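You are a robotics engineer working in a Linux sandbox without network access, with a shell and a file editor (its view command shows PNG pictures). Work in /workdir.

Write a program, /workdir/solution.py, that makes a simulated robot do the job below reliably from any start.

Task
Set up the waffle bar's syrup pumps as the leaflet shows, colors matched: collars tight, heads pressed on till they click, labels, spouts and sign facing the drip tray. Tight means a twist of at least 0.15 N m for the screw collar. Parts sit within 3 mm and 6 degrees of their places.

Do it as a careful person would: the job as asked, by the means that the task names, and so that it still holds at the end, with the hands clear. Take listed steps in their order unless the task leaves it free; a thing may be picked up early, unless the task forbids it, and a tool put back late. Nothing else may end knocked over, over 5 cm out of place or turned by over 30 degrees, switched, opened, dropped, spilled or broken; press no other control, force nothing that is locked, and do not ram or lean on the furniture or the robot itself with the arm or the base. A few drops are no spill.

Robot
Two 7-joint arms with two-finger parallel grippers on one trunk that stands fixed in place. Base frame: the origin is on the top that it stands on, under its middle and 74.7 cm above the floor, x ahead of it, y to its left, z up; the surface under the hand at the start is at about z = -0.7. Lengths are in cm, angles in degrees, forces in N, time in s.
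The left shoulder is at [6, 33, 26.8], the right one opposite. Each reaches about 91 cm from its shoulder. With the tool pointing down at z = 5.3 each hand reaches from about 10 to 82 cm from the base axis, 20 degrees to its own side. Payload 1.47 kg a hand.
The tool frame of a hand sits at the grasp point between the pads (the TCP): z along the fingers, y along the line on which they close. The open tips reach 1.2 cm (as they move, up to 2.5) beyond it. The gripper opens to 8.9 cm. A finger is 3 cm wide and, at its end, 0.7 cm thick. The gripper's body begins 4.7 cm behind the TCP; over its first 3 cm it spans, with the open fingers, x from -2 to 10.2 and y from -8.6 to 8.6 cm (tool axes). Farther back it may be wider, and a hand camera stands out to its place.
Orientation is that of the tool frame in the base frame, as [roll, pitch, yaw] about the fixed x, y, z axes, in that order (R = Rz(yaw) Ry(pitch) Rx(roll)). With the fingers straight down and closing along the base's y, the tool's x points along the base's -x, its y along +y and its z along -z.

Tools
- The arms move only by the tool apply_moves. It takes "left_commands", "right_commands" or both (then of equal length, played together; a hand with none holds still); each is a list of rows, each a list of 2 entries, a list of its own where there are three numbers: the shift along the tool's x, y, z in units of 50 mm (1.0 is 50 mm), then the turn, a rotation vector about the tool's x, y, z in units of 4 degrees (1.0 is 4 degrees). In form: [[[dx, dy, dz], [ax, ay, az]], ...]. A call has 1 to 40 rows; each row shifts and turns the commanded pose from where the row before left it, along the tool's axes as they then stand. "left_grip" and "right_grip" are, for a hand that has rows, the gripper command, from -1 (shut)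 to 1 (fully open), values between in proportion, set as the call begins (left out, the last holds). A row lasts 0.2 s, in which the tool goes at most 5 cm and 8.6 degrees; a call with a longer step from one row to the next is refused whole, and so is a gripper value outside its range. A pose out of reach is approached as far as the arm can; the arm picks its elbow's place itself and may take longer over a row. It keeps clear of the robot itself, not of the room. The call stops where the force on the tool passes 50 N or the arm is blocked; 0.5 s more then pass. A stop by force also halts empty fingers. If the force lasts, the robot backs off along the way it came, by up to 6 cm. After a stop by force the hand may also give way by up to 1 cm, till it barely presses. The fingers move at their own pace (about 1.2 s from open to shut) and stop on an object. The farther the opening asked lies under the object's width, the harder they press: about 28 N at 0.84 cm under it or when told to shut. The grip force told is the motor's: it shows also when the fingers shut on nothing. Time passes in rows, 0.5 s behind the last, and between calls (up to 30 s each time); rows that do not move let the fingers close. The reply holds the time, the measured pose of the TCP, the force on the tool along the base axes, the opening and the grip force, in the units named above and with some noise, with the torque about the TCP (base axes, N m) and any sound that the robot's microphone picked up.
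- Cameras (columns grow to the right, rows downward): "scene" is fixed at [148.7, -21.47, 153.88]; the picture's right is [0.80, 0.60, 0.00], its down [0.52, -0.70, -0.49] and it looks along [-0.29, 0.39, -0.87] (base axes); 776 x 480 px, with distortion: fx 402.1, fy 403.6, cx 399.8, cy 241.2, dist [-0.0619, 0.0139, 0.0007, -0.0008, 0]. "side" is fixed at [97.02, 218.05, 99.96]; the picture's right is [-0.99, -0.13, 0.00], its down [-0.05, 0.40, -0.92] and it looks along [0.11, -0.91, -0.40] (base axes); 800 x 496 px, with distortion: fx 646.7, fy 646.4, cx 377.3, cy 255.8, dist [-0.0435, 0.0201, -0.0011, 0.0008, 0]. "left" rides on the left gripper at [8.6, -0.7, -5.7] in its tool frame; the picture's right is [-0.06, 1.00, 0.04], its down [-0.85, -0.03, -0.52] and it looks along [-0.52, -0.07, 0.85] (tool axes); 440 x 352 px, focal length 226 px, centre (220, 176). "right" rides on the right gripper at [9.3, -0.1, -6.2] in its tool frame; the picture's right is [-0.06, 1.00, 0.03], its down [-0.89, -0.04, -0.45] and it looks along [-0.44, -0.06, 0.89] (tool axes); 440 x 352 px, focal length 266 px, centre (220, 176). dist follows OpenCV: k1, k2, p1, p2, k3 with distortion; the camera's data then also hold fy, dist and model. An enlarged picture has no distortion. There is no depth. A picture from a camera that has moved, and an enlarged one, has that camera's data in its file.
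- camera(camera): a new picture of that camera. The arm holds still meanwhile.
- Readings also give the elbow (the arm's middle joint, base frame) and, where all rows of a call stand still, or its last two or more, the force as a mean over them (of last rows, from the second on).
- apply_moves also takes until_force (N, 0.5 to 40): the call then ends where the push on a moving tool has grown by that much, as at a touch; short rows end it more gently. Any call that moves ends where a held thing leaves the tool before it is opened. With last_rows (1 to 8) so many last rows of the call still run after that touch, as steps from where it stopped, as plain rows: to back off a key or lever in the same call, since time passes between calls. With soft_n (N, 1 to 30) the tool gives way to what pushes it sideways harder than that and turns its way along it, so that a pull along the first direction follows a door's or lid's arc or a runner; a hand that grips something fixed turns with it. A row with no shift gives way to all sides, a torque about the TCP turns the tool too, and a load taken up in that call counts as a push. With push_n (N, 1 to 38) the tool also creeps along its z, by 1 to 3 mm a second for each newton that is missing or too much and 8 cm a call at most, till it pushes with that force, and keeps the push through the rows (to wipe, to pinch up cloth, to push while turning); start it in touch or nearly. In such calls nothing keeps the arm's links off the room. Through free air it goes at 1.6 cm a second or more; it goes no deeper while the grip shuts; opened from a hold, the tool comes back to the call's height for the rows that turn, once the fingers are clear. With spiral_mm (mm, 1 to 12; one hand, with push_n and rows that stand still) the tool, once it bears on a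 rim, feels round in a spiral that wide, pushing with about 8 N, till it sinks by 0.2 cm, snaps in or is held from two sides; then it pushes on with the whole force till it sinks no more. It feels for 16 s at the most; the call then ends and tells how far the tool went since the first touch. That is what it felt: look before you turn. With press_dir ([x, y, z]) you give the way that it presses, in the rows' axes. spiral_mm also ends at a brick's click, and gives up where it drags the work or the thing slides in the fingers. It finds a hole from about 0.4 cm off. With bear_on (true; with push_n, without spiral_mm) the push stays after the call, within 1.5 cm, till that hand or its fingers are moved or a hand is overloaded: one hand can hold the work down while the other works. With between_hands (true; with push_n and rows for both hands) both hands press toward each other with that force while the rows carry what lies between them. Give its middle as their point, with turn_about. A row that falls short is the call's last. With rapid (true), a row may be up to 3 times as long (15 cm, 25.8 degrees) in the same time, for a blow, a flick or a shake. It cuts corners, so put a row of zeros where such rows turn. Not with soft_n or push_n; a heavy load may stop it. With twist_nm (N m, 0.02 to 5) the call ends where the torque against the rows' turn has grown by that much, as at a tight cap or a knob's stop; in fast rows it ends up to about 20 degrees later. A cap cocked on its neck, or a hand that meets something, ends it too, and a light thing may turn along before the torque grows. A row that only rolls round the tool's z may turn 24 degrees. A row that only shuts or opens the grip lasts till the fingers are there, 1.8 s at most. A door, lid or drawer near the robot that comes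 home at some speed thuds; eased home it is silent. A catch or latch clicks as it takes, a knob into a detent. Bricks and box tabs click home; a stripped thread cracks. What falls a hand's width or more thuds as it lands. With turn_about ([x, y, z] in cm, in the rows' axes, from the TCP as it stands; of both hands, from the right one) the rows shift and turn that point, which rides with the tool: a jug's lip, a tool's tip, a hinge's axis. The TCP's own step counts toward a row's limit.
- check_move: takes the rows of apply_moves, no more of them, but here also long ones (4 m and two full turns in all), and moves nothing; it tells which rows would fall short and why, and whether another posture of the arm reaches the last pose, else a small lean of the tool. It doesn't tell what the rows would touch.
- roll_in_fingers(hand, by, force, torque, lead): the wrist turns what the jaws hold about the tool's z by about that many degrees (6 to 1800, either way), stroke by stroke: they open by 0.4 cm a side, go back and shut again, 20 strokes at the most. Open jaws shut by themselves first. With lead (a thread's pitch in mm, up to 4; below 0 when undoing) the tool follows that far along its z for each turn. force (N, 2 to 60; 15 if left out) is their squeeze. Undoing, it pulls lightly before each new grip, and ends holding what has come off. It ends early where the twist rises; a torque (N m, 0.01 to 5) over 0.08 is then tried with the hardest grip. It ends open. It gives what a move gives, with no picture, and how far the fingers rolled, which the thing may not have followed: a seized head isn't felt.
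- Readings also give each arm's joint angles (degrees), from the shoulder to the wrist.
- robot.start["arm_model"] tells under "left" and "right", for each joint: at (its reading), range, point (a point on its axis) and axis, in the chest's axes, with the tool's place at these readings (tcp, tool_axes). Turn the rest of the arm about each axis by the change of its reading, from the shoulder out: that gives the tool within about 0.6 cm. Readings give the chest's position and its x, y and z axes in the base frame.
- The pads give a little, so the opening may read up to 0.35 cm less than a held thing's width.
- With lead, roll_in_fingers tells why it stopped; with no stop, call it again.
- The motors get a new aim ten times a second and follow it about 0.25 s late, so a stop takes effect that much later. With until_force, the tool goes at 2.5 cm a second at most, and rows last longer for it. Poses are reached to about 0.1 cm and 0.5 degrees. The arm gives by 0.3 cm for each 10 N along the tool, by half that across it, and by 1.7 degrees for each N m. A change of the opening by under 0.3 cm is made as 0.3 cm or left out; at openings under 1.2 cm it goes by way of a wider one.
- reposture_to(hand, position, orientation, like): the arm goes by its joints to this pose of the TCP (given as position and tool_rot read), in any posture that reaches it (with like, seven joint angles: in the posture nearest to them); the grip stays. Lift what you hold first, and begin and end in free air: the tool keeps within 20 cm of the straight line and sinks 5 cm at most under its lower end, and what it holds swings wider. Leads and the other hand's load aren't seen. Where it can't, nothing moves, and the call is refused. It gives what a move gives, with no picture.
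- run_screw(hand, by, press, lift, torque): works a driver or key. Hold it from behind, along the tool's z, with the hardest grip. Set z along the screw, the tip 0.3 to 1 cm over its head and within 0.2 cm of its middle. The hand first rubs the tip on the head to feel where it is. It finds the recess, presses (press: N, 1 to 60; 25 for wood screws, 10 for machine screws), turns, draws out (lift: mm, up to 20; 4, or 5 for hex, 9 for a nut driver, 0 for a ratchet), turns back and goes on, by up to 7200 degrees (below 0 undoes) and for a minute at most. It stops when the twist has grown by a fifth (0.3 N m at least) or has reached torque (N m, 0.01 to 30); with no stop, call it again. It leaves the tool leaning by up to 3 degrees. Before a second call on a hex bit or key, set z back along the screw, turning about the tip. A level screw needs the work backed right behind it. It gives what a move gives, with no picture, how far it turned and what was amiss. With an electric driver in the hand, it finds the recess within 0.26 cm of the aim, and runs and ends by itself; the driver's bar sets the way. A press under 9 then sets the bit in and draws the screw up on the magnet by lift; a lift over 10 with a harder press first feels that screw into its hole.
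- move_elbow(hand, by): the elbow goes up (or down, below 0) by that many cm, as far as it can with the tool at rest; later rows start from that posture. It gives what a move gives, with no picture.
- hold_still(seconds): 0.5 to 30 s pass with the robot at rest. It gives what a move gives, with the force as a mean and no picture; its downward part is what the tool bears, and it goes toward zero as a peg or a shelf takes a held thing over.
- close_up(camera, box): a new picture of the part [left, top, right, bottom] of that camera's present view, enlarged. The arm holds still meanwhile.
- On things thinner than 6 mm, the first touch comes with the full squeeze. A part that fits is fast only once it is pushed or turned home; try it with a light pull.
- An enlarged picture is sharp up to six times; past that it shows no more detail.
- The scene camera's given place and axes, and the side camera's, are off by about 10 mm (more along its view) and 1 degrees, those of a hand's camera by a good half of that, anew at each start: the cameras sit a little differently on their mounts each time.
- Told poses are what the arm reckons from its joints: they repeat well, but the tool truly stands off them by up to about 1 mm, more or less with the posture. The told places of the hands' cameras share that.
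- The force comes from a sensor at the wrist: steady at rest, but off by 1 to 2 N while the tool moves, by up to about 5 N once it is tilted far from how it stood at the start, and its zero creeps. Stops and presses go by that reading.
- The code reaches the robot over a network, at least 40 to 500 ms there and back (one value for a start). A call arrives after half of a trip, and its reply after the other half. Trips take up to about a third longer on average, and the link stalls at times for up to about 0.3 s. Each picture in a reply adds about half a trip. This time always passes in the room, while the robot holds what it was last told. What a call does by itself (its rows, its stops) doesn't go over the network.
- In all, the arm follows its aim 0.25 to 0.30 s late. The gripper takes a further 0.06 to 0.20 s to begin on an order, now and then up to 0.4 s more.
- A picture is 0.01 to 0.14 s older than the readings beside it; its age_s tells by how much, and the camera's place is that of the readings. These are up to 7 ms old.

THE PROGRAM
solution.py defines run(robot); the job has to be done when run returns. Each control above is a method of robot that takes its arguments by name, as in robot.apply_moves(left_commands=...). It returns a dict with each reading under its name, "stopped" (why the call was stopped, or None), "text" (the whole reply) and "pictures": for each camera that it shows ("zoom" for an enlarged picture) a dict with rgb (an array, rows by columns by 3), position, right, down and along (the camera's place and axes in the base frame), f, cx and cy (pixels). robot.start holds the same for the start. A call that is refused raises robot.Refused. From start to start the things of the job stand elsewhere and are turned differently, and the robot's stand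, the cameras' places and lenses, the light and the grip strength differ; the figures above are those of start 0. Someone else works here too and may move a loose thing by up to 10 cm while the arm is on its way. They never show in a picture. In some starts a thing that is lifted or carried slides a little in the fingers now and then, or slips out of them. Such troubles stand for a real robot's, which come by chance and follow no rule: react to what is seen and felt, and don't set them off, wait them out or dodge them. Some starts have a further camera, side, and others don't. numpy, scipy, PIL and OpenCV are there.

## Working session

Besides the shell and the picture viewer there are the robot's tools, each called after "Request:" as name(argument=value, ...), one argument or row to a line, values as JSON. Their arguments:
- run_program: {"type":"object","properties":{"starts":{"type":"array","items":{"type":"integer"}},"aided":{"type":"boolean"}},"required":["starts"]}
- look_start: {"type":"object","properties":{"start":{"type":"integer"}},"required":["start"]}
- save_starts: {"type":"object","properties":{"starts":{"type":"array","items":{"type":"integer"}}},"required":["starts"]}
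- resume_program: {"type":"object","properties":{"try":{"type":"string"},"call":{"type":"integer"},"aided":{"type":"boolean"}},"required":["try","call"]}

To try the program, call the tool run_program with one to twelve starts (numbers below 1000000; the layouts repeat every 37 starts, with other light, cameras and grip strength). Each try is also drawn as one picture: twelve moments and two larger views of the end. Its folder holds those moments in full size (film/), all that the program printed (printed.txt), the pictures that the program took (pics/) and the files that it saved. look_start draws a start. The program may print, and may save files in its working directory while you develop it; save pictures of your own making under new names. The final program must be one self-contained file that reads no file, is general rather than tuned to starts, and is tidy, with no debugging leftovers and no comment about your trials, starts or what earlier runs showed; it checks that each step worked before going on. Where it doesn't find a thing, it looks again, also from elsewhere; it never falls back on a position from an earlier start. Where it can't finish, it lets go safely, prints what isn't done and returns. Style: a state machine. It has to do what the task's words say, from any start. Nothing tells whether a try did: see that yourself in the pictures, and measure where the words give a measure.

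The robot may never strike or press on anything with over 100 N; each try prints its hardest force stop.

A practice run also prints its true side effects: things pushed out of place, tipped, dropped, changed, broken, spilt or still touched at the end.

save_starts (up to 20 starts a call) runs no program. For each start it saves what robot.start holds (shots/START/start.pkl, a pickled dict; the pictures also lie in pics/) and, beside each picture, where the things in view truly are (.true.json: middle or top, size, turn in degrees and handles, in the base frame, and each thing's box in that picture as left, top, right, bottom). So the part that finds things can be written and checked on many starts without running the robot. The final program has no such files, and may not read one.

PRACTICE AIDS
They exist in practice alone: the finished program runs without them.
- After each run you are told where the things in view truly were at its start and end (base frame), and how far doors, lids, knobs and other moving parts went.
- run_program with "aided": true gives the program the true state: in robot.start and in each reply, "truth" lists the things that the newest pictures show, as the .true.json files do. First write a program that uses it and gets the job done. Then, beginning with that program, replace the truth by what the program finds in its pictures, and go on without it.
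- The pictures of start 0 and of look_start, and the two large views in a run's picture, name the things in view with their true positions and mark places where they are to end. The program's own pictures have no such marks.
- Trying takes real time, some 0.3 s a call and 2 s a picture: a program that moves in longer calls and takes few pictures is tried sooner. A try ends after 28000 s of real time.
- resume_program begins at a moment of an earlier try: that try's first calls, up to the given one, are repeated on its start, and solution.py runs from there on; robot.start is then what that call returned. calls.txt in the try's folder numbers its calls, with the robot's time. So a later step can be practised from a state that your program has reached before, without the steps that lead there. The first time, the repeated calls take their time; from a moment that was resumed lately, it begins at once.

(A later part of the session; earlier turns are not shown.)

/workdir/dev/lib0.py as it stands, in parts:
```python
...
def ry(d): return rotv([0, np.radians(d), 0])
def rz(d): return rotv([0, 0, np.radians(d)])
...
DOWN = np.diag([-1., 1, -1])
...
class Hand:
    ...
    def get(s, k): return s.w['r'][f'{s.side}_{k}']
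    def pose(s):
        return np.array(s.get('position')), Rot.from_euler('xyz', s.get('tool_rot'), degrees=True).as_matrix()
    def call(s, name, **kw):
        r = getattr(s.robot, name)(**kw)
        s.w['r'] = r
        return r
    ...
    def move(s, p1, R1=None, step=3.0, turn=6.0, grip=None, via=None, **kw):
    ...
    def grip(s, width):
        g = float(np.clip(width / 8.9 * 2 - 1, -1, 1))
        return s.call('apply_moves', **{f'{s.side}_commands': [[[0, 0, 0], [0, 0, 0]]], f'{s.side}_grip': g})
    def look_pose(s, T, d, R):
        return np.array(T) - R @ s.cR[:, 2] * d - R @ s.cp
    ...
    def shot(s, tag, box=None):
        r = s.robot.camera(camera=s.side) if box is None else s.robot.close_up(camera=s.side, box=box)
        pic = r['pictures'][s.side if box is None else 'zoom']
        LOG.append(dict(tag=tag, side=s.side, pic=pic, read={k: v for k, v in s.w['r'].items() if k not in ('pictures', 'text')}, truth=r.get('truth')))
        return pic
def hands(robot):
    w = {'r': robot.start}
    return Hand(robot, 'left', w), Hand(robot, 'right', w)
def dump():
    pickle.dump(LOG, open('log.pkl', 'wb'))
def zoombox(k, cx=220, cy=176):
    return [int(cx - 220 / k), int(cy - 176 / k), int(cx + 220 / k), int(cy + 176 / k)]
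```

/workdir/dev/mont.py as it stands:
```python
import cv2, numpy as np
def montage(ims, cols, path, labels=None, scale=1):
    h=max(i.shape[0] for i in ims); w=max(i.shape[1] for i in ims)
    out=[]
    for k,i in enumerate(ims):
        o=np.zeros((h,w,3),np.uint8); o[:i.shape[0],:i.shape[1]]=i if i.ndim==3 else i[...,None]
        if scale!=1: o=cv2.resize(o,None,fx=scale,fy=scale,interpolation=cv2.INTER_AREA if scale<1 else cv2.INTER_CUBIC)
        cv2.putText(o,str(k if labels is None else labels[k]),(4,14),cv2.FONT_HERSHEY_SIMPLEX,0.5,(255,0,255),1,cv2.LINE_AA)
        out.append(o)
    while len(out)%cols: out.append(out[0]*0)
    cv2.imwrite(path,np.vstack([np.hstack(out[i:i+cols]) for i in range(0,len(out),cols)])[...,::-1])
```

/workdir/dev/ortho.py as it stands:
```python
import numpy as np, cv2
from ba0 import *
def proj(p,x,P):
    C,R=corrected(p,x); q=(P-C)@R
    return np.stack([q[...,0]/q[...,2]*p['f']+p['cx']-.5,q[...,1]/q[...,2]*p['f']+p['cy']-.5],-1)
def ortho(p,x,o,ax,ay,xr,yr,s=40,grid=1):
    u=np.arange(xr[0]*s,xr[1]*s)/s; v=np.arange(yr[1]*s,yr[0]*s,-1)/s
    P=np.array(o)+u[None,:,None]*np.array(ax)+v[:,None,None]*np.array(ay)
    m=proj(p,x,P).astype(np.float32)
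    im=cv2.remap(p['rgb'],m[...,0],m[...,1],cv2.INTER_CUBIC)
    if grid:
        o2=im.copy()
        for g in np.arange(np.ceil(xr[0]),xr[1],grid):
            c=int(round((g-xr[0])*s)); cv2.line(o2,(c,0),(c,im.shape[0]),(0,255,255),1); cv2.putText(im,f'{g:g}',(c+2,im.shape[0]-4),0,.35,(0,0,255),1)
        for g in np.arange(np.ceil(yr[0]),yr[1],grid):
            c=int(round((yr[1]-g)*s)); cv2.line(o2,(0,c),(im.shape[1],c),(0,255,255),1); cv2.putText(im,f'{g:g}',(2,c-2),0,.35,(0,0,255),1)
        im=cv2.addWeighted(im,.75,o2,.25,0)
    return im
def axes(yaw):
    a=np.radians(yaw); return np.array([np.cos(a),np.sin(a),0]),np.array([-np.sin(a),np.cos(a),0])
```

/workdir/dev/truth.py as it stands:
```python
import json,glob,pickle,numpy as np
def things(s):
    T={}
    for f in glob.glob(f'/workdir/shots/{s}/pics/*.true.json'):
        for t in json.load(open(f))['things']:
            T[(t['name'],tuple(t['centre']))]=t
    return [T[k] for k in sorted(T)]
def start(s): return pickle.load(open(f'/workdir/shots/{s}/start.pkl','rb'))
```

View /workdir/tmp/m0.png

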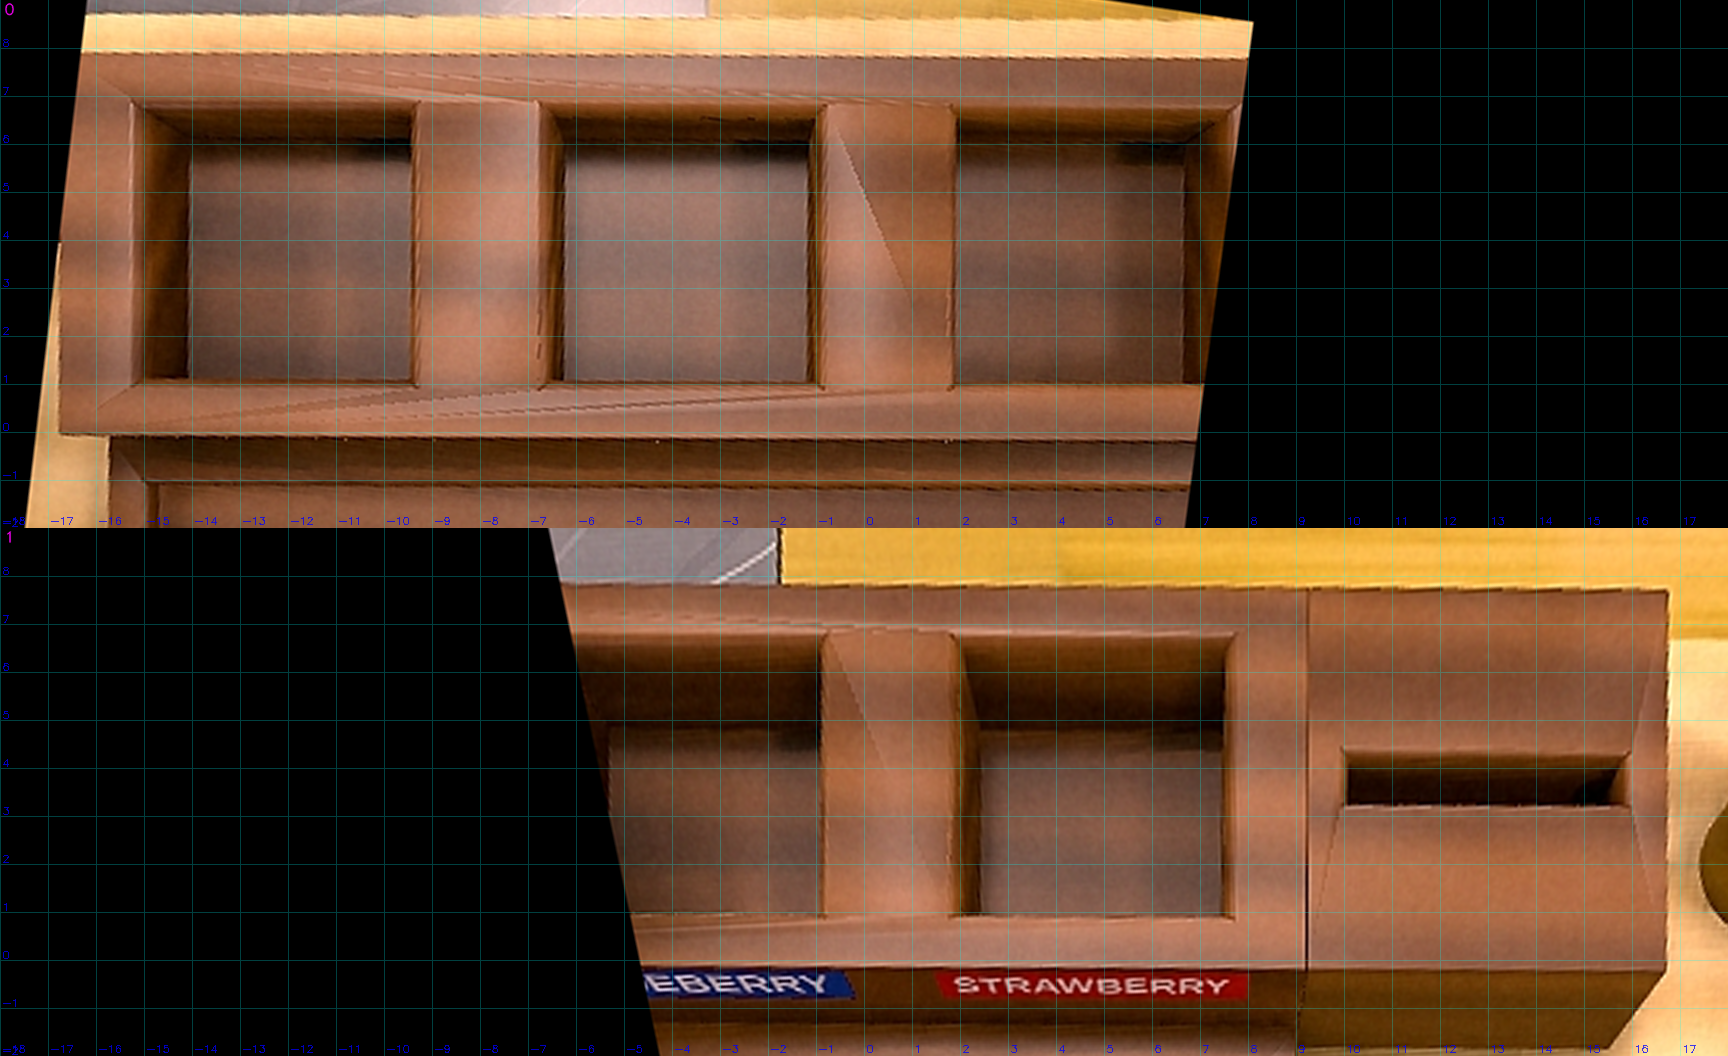

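View /workdir/tmp/m1.png

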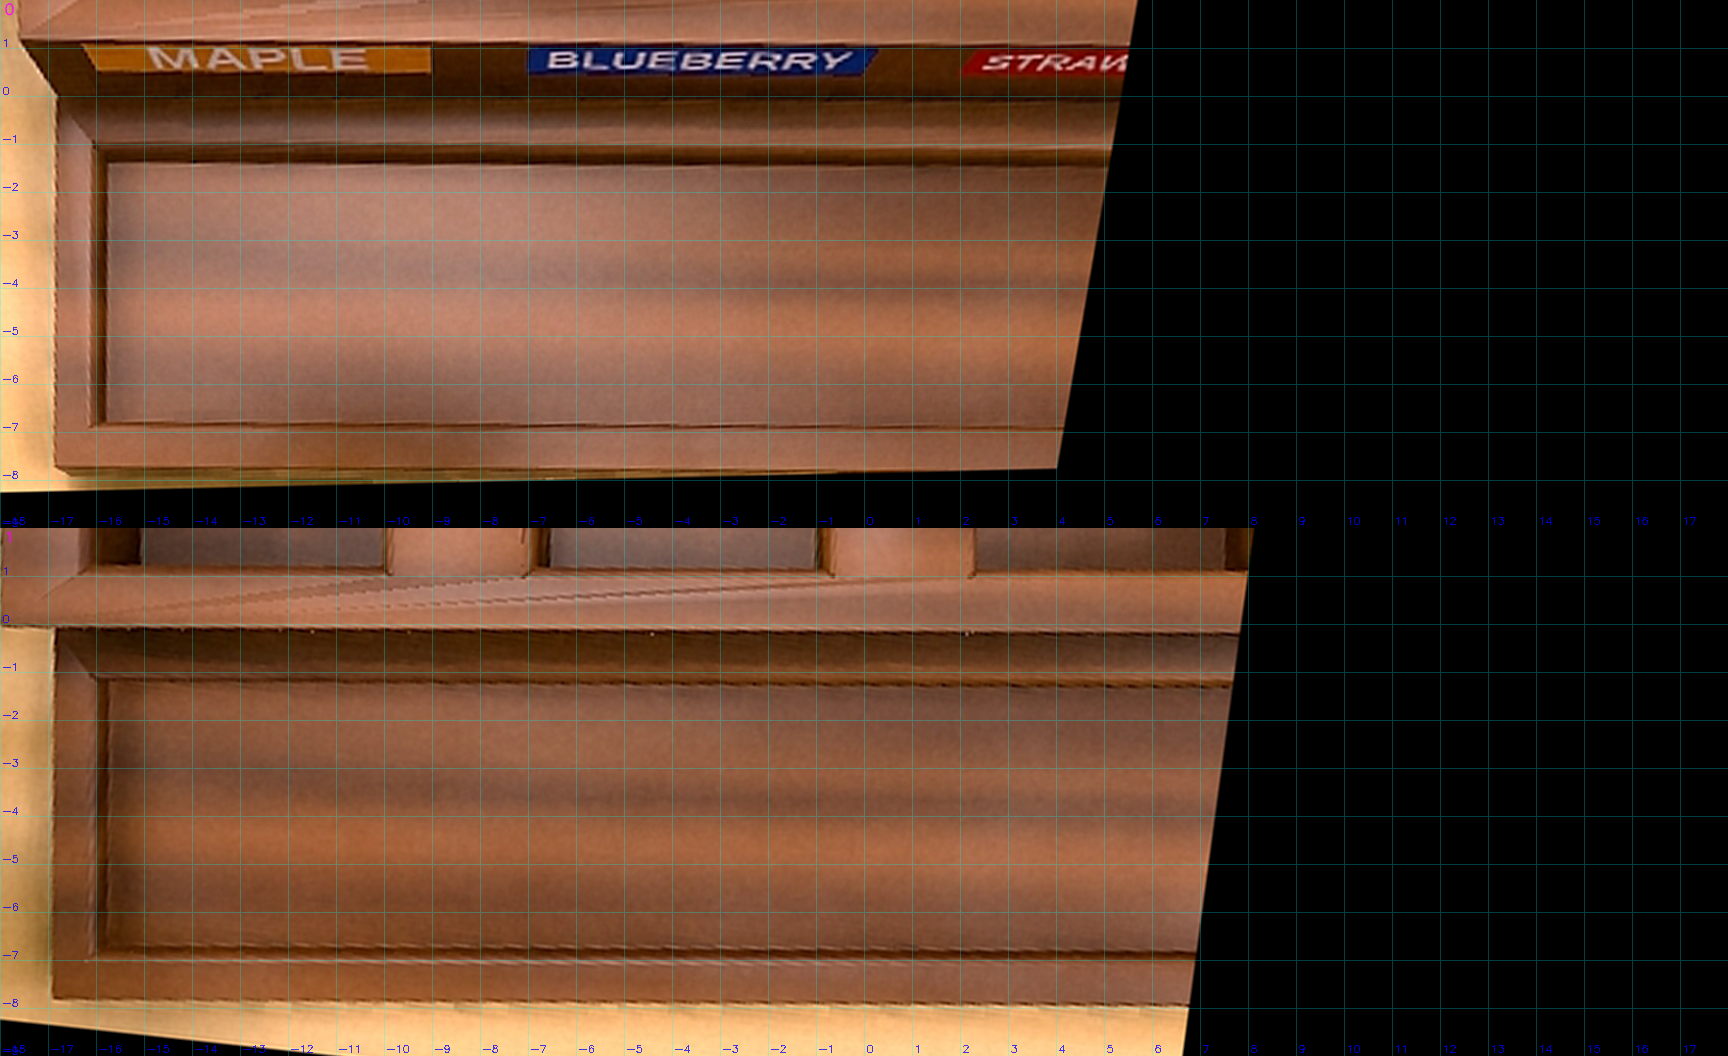

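```bash
cd /workdir
cat > dev/exp.py <<'E'
def run(robot):
    L, Rh = hands(robot)
    def show(r): print({k: v for k, v in r.items() if k not in ('pictures', 'truth', 'text') and not k.startswith(('left_', 'right_', 'chest'))}); print('TEXT', r['text'][:700]); print('==')
    show(robot.check_move(right_commands=[[[0,0,1],[0,0,0]]]))
    show(robot.check_move(right_commands=[[[0,0,1],[0,0,0]],[[-8,0,0],[0,0,0]],[[8,0,0],[0,0,0]]]))
    show(robot.check_move(right_commands=[[[0,0,0],[0,0,-20]]]))
    show(robot.check_move(right_commands=[[[0,6,0],[0,0,0]]]))
    show(Rh.call('apply_moves', right_commands=[[[-0.8,0,0],[0,0,0]]]*10))
    print(Rh.pose())
    show(Rh.call('apply_moves', right_commands=[[[0.8,0,0],[0,0,0]]]*5))
    print(Rh.pose())
    t = Rh.w['r']['t']
    show(Rh.call('reposture_to', hand='right', position=[45,-30,30], orientation=[180,0,0]))
    print(Rh.pose(), Rh.get('joint angles'), Rh.w['r']['t']-t)
    try:
        show(Rh.call('reposture_to', hand='right', position=[145,-30,30], orientation=[180,0,0]))
    except robot.Refused as e: print('refused', e)
    L.move([52, 15, 22], rz(-90) @ DOWN @ rz(180))
    print(L.pose(), L.get('joint angles'))
    R = rz(90) @ ry(-55) @ DOWN
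    p = Rh.look_pose([52, 15, 25], 34, R)
    show(Rh.call('reposture_to', hand='right', position=list(p), orientation=list(Rot.from_matrix(R).as_euler('xyz', degrees=True))))
    print(Rh.pose(), Rh.get('joint angles'))
    for w in [8.9, 6, 4, 2, 0]:
        show(L.grip(w)); print(L.get('gripper_width'))
        Rh.shot(f'front{w}', zoombox(2.4)); L.shot(f'own{w}')
    L.move([52, 15, 22], DOWN)
    for w in [0, 4, 8.9]:
        L.grip(w); Rh.shot(f'side{w}', zoombox(1.8))
    dump()
E
cat dev/lib0.py dev/exp.py > solution.py
```

```text
(no output)
```

Request:
run_program(
  starts=[0],
)

```text
start 0: the program ran to its end; ended at 30 s after 32 calls; force stops 0; side effects: none; picture: runs/008_start0/film.png
truly, at the start (base frame, cm): maple syrup crock middle [33.7, -31.8, 3.8], turned -36.0 degrees; blueberry syrup crock middle [58.6, -36.5, 3.8], turned -59.0 degrees; strawberry syrup crock middle [52.7, -19.5, 4.6], turned 95.0 degrees; pump barrel middle [32.1, 38.9, 0.9], turned 45.0 degrees; pump barrel middle [34.2, 32.3, 1.1], turned 25.0 degrees; pump barrel middle [44.7, 40.8, 1.1], turned 18.0 degrees; long drip tray middle [63.6, -17.1, 1.0], turned 95.0 degrees; drip grate middle [61.2, 11.8, 0.8], turned 95.0 degrees; waffle bar sign middle [43.8, -27.2, 5.5], turned -85.0 degrees; screw collar middle [68.3, 14.1, 0.9], turned 134.0 degrees; screw collar middle [42.4, 33.3, 0.9], turned 91.0 degrees; screw collar middle [49.1, 47.8, 0.9], turned 50.0 degrees; orange pump head middle [56.1, 39.6, 1.3], turned -94.0 degrees; blue pump head middle [42.7, 47.4, 1.3], turned 109.0 degrees; red pump head middle [64.6, 41.5, 1.3], turned 103.0 degrees; syrup caddy middle [45.3, 8.3, 2.0], turned 95.0 degrees
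truly, at the end (base frame, cm): maple syrup crock middle [33.7, -31.8, 3.8], turned -36.0 degrees; blueberry syrup crock middle [58.6, -36.5, 3.8], turned -59.0 degrees; strawberry syrup crock middle [52.7, -19.5, 4.6], turned 95.0 degrees; pump barrel middle [32.1, 38.9, 0.9], turned 45.0 degrees; pump barrel middle [34.2, 32.3, 1.1], turned 25.0 degrees; pump barrel middle [44.7, 40.8, 1.1], turned 18.0 degrees; long drip tray middle [63.6, -17.1, 1.0], turned 95.0 degrees; drip grate middle [61.2, 11.8, 0.8], turned 95.0 degrees; waffle bar sign middle [43.8, -27.2, 5.5], turned -85.0 degrees; screw collar middle [68.3, 14.1, 0.9], turned 134.0 degrees; screw collar middle [42.4, 33.3, 0.9], turned 91.0 degrees; screw collar middle [49.1, 47.8, 0.9], turned 50.0 degrees; orange pump head middle [56.1, 39.6, 1.3], turned -94.0 degrees; blue pump head middle [42.7, 47.4, 1.3], turned 109.0 degrees; red pump head middle [64.6, 41.5, 1.3], turned 103.0 degrees; syrup board middle [52.5, 8.1, 2.9], turned 95.0 degrees
32.42, 56.4]
left joints allow a turn about the tool's z of: [1
==
6.0
{'stopped': None, 't': 18.6, "left joints allow a turn about the tool's z of": [100.0, -280.0]}
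TEXT t: 18.6
left_position: [52.04, 14.98, 22.05]
left_tool_rot: [179.9, 0.1, -90.2]
left_force: [-0.1, 0.0, 0.1]
left_mean force: [0.02, 0.11, -0.12]
left_moment: [0.0, -0.01, 0.0]
left_gripper_width: 3.99
left_gripper_force: 0.1
left_joint angles: [41.8, 5.6, -21.2, 111.9, 2.2, 63.0, -70.5]
left_elbow: [13.01, 29.27, 55.51]
right_position: [50.11, -8.27, 34.07]
right_tool_rot: [179.9, 55.2, -89.9]
right_force: [-2.0, 0.3, 0.4]
right_mean force: [-1.94, 0.37, 0.33]
right_moment: [-0.09, -0.16, -0.24]
right_gripper_width: 8.88
right_gripper_force: 0.0
right_joint angles: [3.1, -4.8, 5.4, 118.4, 60.1, 70.4, 74.4]
right_elbow: [8.7, -32.42, 56.4]
left joints allow a turn about the tool's z of: [100
==
3.99
{'stopped': None, 't': 20.1, "left joints allow a turn about the tool's z of": [100.0, -280.0]}
TEXT t: 20.1
left_position: [52.04, 14.98, 22.05]
left_tool_rot: [179.9, 0.1, -90.2]
left_force: [0.0, 0.0, -0.1]
left_mean force: [-0.01, 0.11, -0.11]
left_moment: [0.01, 0.0, 0.0]
left_gripper_width: 2.01
left_gripper_force: 0.1
left_joint angles: [41.8, 5.6, -21.1, 111.9, 2.2, 63.0, -70.5]
left_elbow: [13.01, 29.27, 55.51]
right_position: [50.11, -8.27, 34.07]
right_tool_rot: [179.9, 55.2, -89.9]
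right_force: [-2.0, 0.3, 0.3]
right_mean force: [-1.94, 0.38, 0.33]
right_moment: [-0.09, -0.15, -0.24]
right_gripper_width: 8.88
right_gripper_force: 0.0
right_joint angles: [3.1, -4.8, 5.4, 118.4, 60.1, 70.4, 74.4]
right_elbow: [8.7, -32.42, 56.4]
left joints allow a turn about the tool's z of: [100
==
2.01
{'stopped': None, 't': 21.6, "left joints allow a turn about the tool's z of": [100.0, -280.0]}
TEXT t: 21.6
left_position: [52.04, 14.98, 22.05]
left_tool_rot: [179.9, 0.1, -89.7]
left_force: [0.0, 0.2, -0.2]
left_mean force: [-0.01, 0.09, -0.13]
left_moment: [-0.04, 0.0, 0.0]
left_gripper_width: 0.0
left_gripper_force: 22.7
left_joint angles: [41.8, 5.6, -21.2, 111.9, 2.2, 63.0, -70.0]
left_elbow: [13.01, 29.27, 55.51]
right_position: [50.11, -8.27, 34.07]
right_tool_rot: [179.9, 55.2, -89.9]
right_force: [-2.0, 0.4, 0.4]
right_mean force: [-1.95, 0.36, 0.33]
right_moment: [-0.1, -0.15, -0.24]
right_gripper_width: 8.88
right_gripper_force: 0.0
right_joint angles: [3.1, -4.8, 5.4, 118.4, 60.1, 70.4, 74.4]
right_elbow: [8.7, -32.42, 56.4]
left joints allow a turn about the tool's z of: [100
==
0.0
```

```bash
cd /workdir && grep -v -E '^(left|right|chest)[_ ]' runs/008_start0/printed.txt | head -75 | cut -c1-600; python3 - <<'E'
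import sys,pickle; sys.path.insert(0,'/workdir/dev')
from mont import *
L=pickle.load(open('runs/008_start0/log.pkl','rb'))
montage([l['pic']['rgb'] for l in L],4,'tmp/m0.png',[l['tag'] for l in L])
E
```

```text
{'stopped': None, 'every row is in reach': ''}
TEXT every row is in reach
==
{'stopped': None, 'right hand would fall short': 'row 2, 3 (row 2: the arm is stretched; short by 21.5 cm and 0.0 degrees; another posture of the arm reaches the last pose)'}
TEXT right hand would fall short: row 2, 3 (row 2: the arm is stretched; short by 21.5 cm and 0.0 degrees; another posture of the arm reaches the last pose)
==
{'stopped': None, 'right hand would fall short': 'row 1 (row 1: joint 7 at its end (1 is at the shoulder); short by 0.0 cm and 11.0 degrees; another posture of the arm reaches the last pose)'}
TEXT right hand would fall short: row 1 (row 1: joint 7 at its end (1 is at the shoulder); short by 0.0 cm and 11.0 degrees; another posture of the arm reaches the last pose)
==
{'stopped': None, 'right hand would fall short': 'row 1 (row 1: the arm is stretched; short by 5.9 cm and 0.0 degrees; no clear posture reaches the last pose from here; it does with the tool turned by [30.0, 0.0, 0.0] degrees about the base axes)'}
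TEXT right hand would fall short: row 1 (row 1: the arm is stretched; short by 5.9 cm and 0.0 degrees; no clear posture reaches the last pose from here; it does with the tool turned by [30.0, 0.0, 0.0] degrees about the base axes)
==
{'stopped': None, 't': 2.3, 'right hand out of reach, approached as far as the arm can': 'row 5 (row 5: the arm is stretched; short by 3.5 cm and 0.0 degrees)', "right joints allow a turn about the tool's z of": [340.0, -20.0]}
TEXT t: 2.3
==
(array([68.61, -7.86, 27.09]), array([[-9.99996954e-01,  1.74532837e-03,  1.74532571e-03],
       [ 1.74532571e-03,  9.99998477e-01, -3.04617110e-06],
       [-1.74532837e-03, -1.22464659e-16, -9.99998477e-01]]))
{'stopped': None, 't': 4.3, "right joints allow a turn about the tool's z of": [320.0, -20.0]}
TEXT t: 4.3
==
(array([48.51, -7.86, 27.  ]), array([[-9.99996954e-01,  1.74532837e-03,  1.74532571e-03],
       [ 1.74532571e-03,  9.99998477e-01, -3.04617110e-06],
       [-1.74532837e-03, -1.22464659e-16, -9.99998477e-01]]))
{'stopped': None, 't': 7.8}
TEXT t: 7.8
==
(array([ 44.99, -30.02,  30.03]), array([[ 0.99999695, -0.00174228,  0.00174837],
       [-0.00174533, -0.99999696,  0.00174228],
       [ 0.00174533, -0.00174533, -0.99999695]])) [-60.9, -31.6, 51.8, 121.3, 24.8, 80.3, -17.9] 3.5
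refused it found no way there; nothing moved
(array([52.08, 14.96, 21.97]), array([[-0.00174533, -0.9999924 , -0.0034876 ],
       [-0.99999695,  0.00173923,  0.00175141],
       [-0.00174533,  0.00349065, -0.99999238]])) [41.8, 5.8, -21.2, 111.8, 2.3, 63.0, -70.4]
{'stopped': None, 't': 14.4}
TEXT t: 14.4
==
(array([50.14, -8.21, 34.08]), array([[ 9.96082578e-04, -9.99998477e-01, -1.43317501e-03],
       [-5.70712698e-01, -1.74532837e-03,  8.21147958e-01],
       [-8.21149209e-01,  1.66533454e-16, -5.70713568e-01]])) [3.2, -4.8, 5.3, 118.3, 60.1, 70.4, 74.4]
{'stopped': None, 't': 15.2, "left joints allow a turn about the tool's z of": [100.0, -280.0]}
TEXT t: 15.2
==
8.88
{'stopped': None, 't': 17.0, "left joints allow a turn about the tool's z of": [100.0, -280.0]}
TEXT t: 17.0
==
6.0
{'stopped': None, 't': 18.6, "left joints allow a turn about the tool's z of": [100.0, -280.0]}
TEXT t: 18.6
==
3.99
{'stopped': None, 't': 20.1, "left joints allow a turn about the tool's z of": [100.0, -280.0]}
TEXT t: 20.1
==
2.01
{'stopped': None, 't': 21.6, "left joints allow a turn about the tool's z of": [100.0, -280.0]}
TEXT t: 21.6
==
0.0
```

View /workdir/tmp/m0.png

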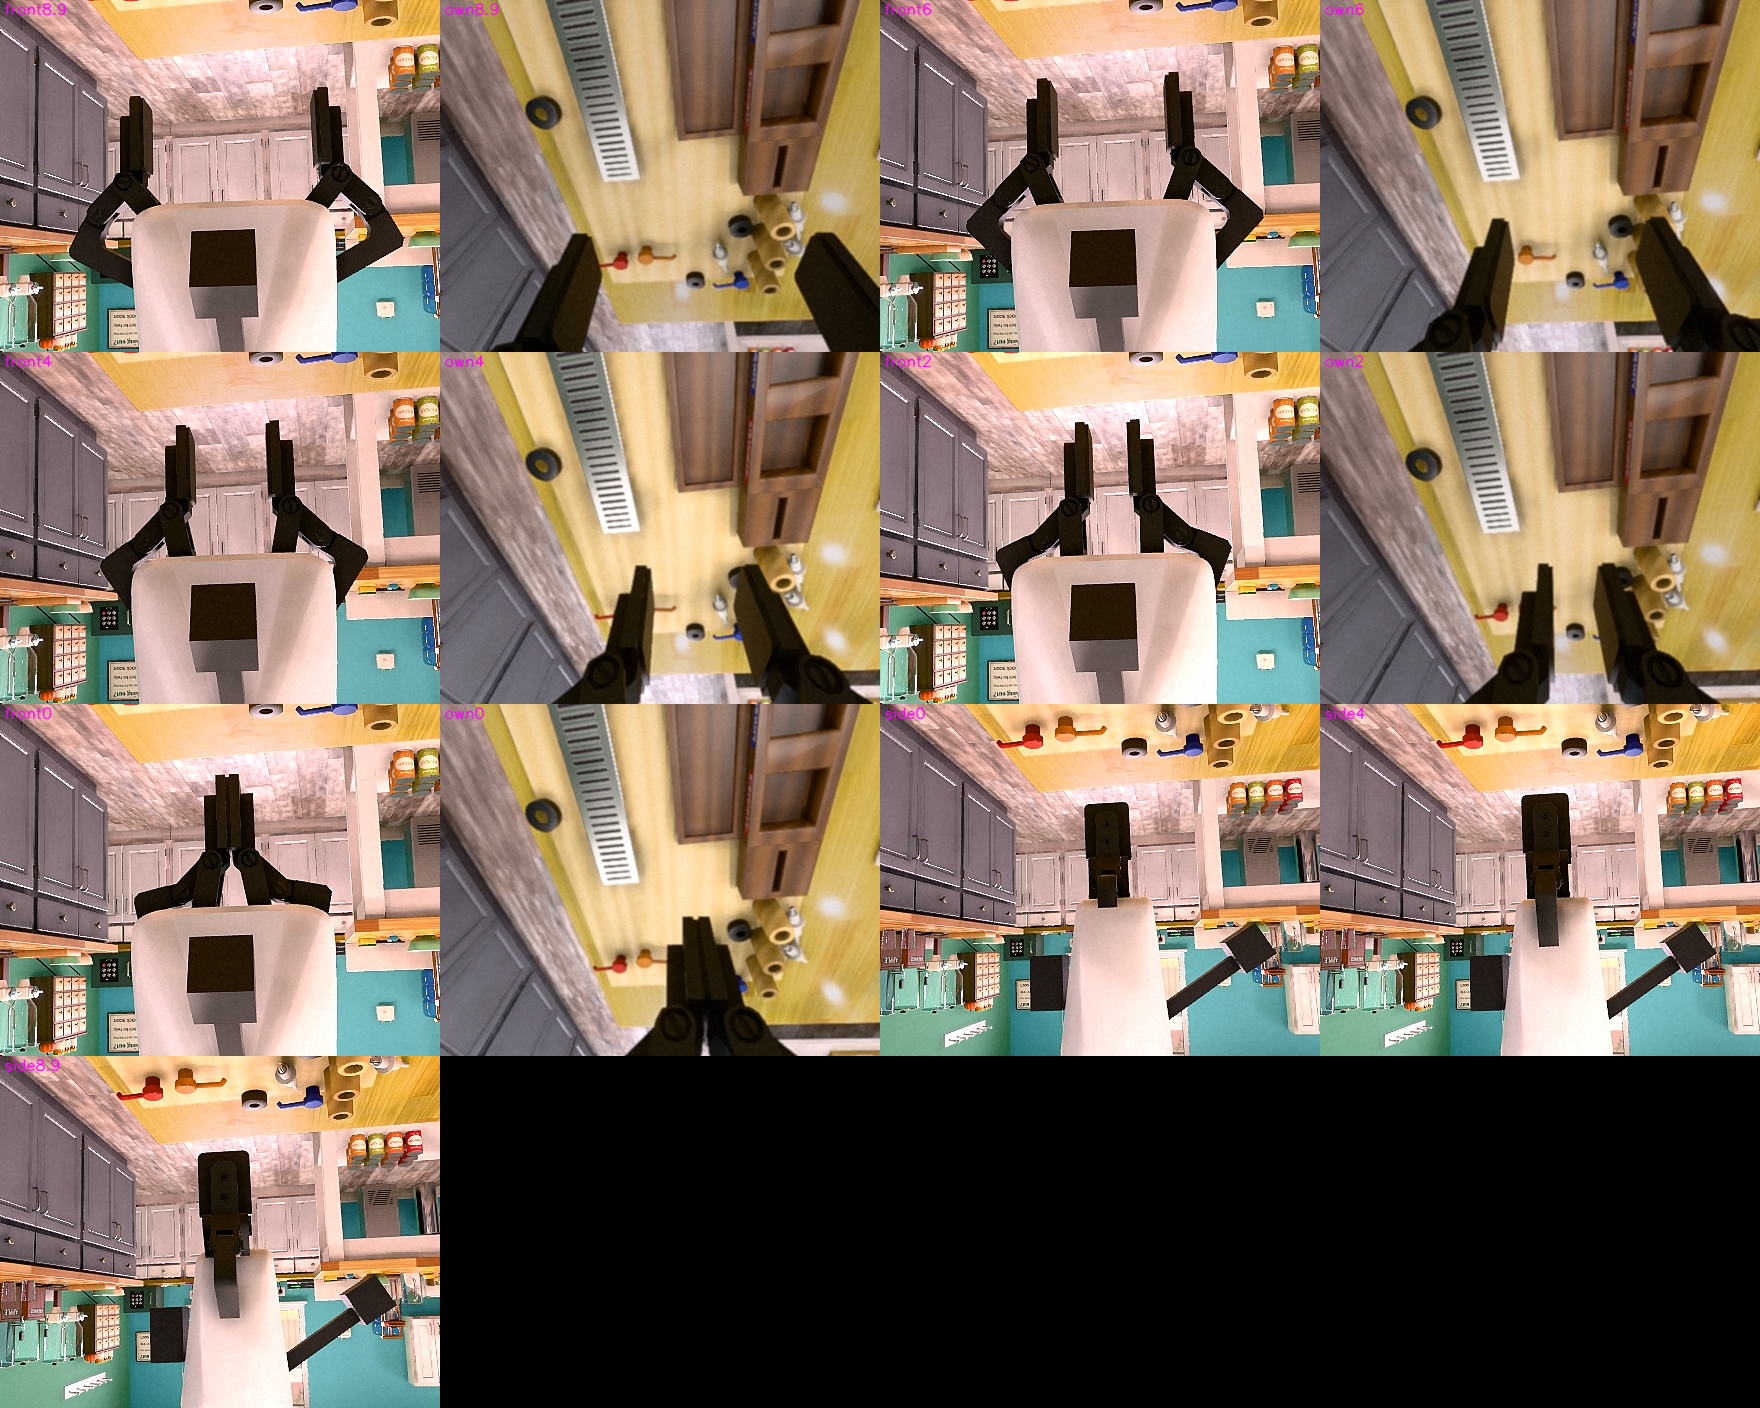

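```bash
cd /workdir && python3 - <<'E'
import sys,pickle; sys.path.insert(0,'/workdir/dev')
from ortho import *; from mont import *
xl,xr=np.load('tmp/cal0.npy')
L=pickle.load(open('runs/008_start0/log.pkl','rb'))
ims=[]
for l in L:
    rd=l['read']; R=Rot.from_euler('xyz',rd['left_tool_rot'],degrees=True).as_matrix(); p=np.array(rd['left_position'])
    if l['tag'] in('front8.9','front4','front2','front0'):
        ims.append(ortho(l['pic'],xr,p+R[:,0]*1.0,R[:,1],R[:,2],(-10,10),(-11,3.5),44))
montage(ims,2,'tmp/m0.png')
ims=[]
for l in L:
    rd=l['read']; R=Rot.from_euler('xyz',rd['left_tool_rot'],degrees=True).as_matrix(); p=np.array(rd['left_position'])
    if l['tag'] in('side0','side8.9'):
        print(R.T@(l['pic']['position']-p))
        ims.append(ortho(l['pic'],xr,p+R[:,1]*(-0.5 if l['tag']=='side0' else -4.8),R[:,0],R[:,2],(-8,13),(-15,3.5),40))
montage(ims,2,'tmp/m1.png')
E
```

```text
[  1.6947672  -33.63395939  -7.88860825]
[  1.7087202  -33.63398393  -7.89563807]
```

View /workdir/tmp/m0.png

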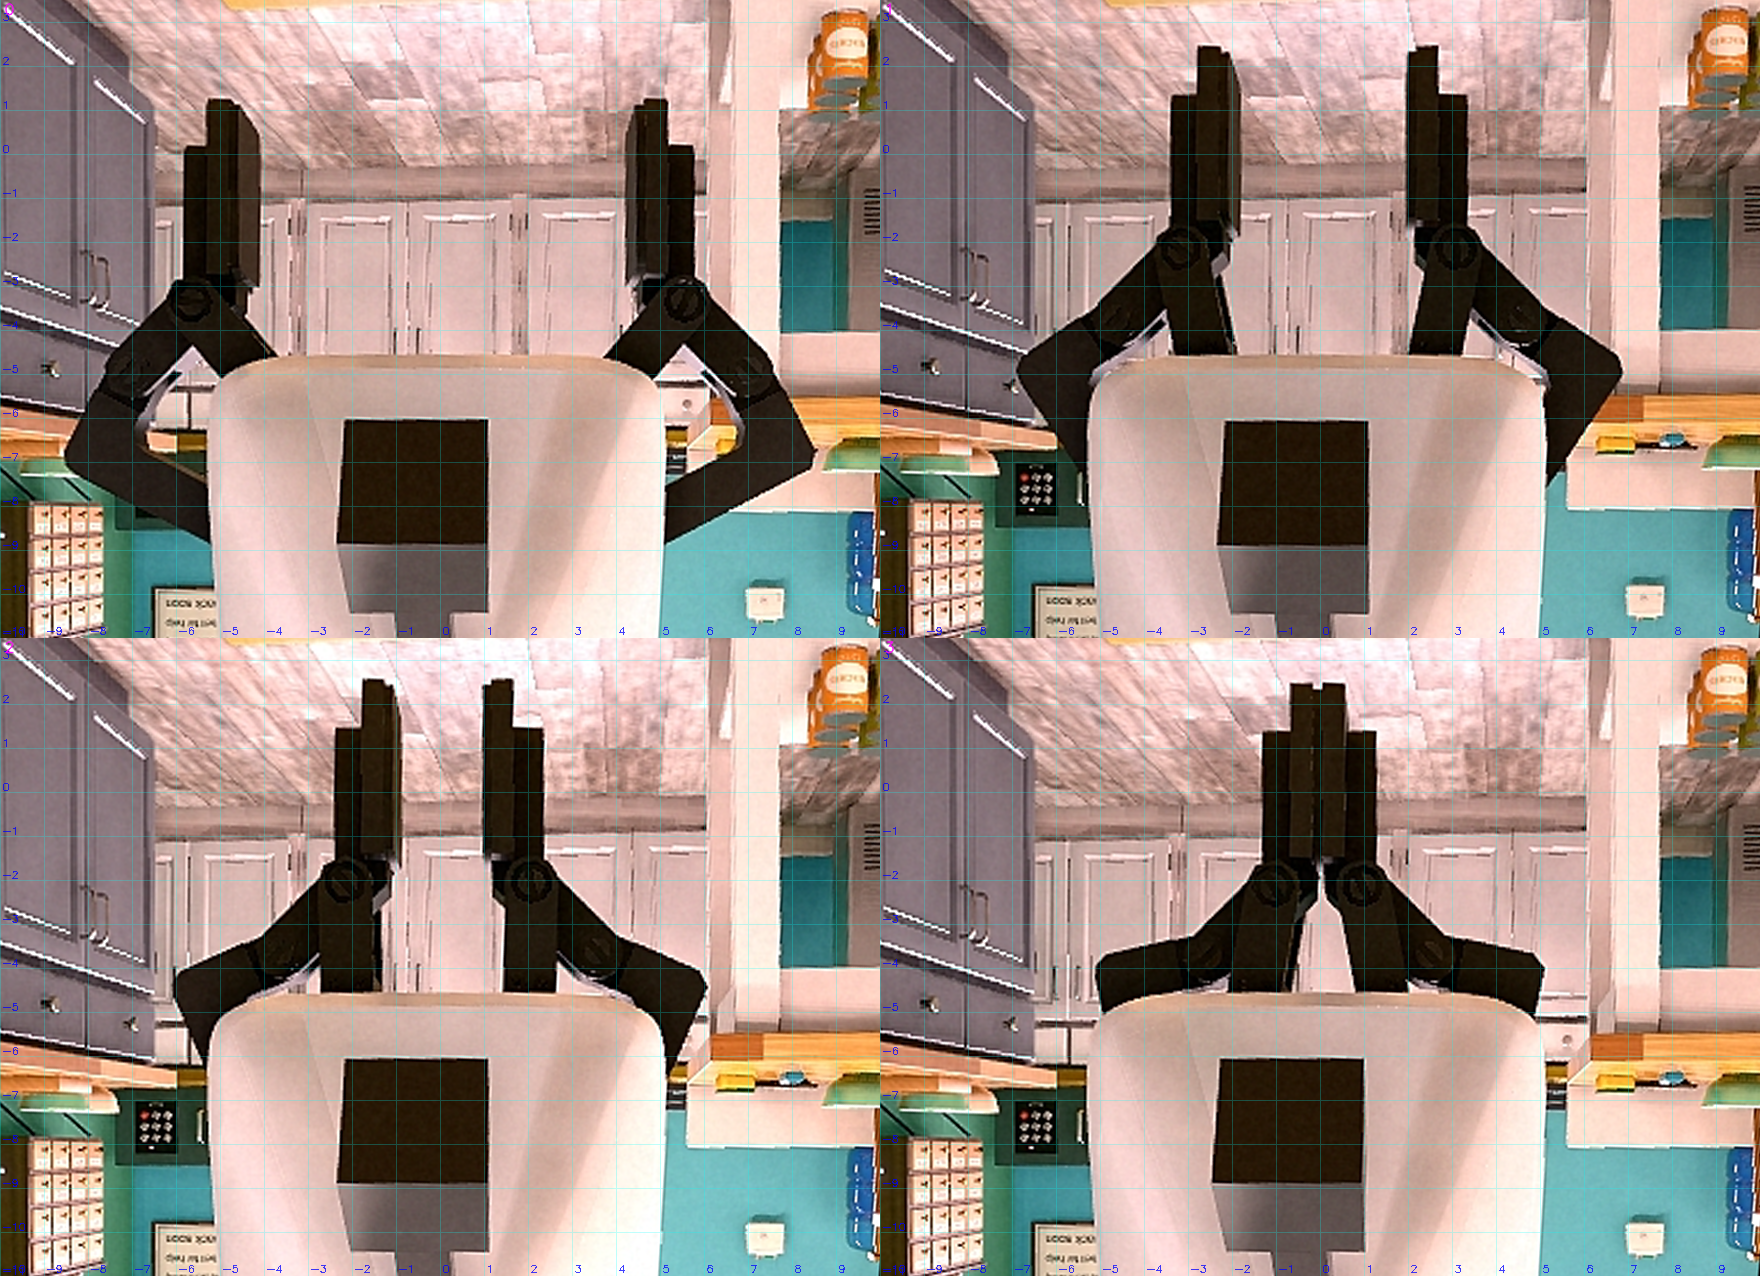

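View /workdir/tmp/m1.png

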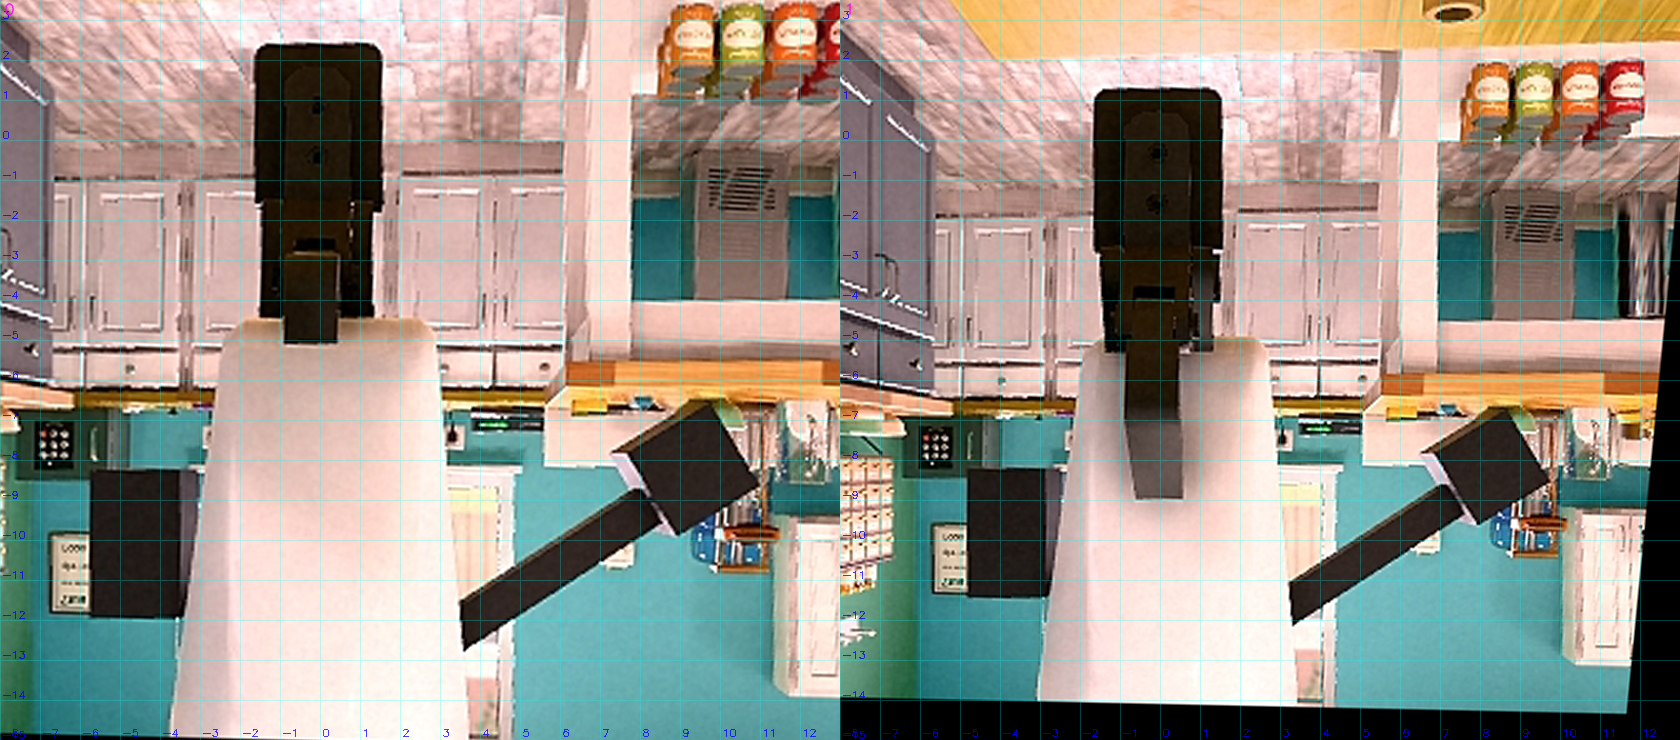

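```bash
cd /workdir
python3 - <<'E'
import sys,pickle; sys.path.insert(0,'/workdir/dev')
from ortho import *; from mont import *
xl,xr=np.load('tmp/cal0.npy')
L=pickle.load(open('runs/007_start0/log.pkl','rb'))
def U(v): v=np.array(v,float); return v/np.linalg.norm(v)
# barrel: axis
a=np.radians(18-90); t=np.radians(81)
ax=np.array([np.cos(a)*np.sin(t),np.sin(a)*np.sin(t),np.cos(t)]); ay=U(np.cross([0,0,1],ax))
ims=[ortho(L[36]['pic'],xl,[44.7,40.8,1.1],ax,ay,(-5.8,5.8),(-2,2),150,.5)]
montage(ims,1,'tmp/m0.png')
ax,ay=axes(-94)
ims=[ortho(L[35]['pic'],xl,[56.1,39.6,2.45],-ay,ax,(-4,4),(-2,2),110,.5),ortho(L[34]['pic'],xl,[56.1,39.6,0.1],-ay,[0,0,1],(-4,4),(-1,3.5),110,.5),
 ortho(L[37]['pic'],xl,[49.1,47.8,1.7],[1,0,0],[0,1,0],(-4,4),(-2.25,2.25),110,.5),ortho(L[33]['pic'],xl,[54.1,39.7,0.1],ax,[0,0,1],(-4,4),(-1,3.5),110,.5)]
montage(ims,2,'tmp/m1.png')
ax,ay=axes(95)
ims=[ortho(L[7]['pic'],xr,[52.7,-19.5,9.1],ax,ay,(-3,3),(-3,3),100,.5),ortho(L[7]['pic'],xr,[52.7,-19.5,7.6],ax,ay,(-3,3),(-3,3),100,.5),ortho(L[19]['pic'],xr,np.array([52.7,-19.5,0.1])-2.7*ay,ax,[0,0,1],(-3,3),(0,9),100,.5)]
montage(ims,3,'tmp/m2.png')
E
```

```text
(no output)
```

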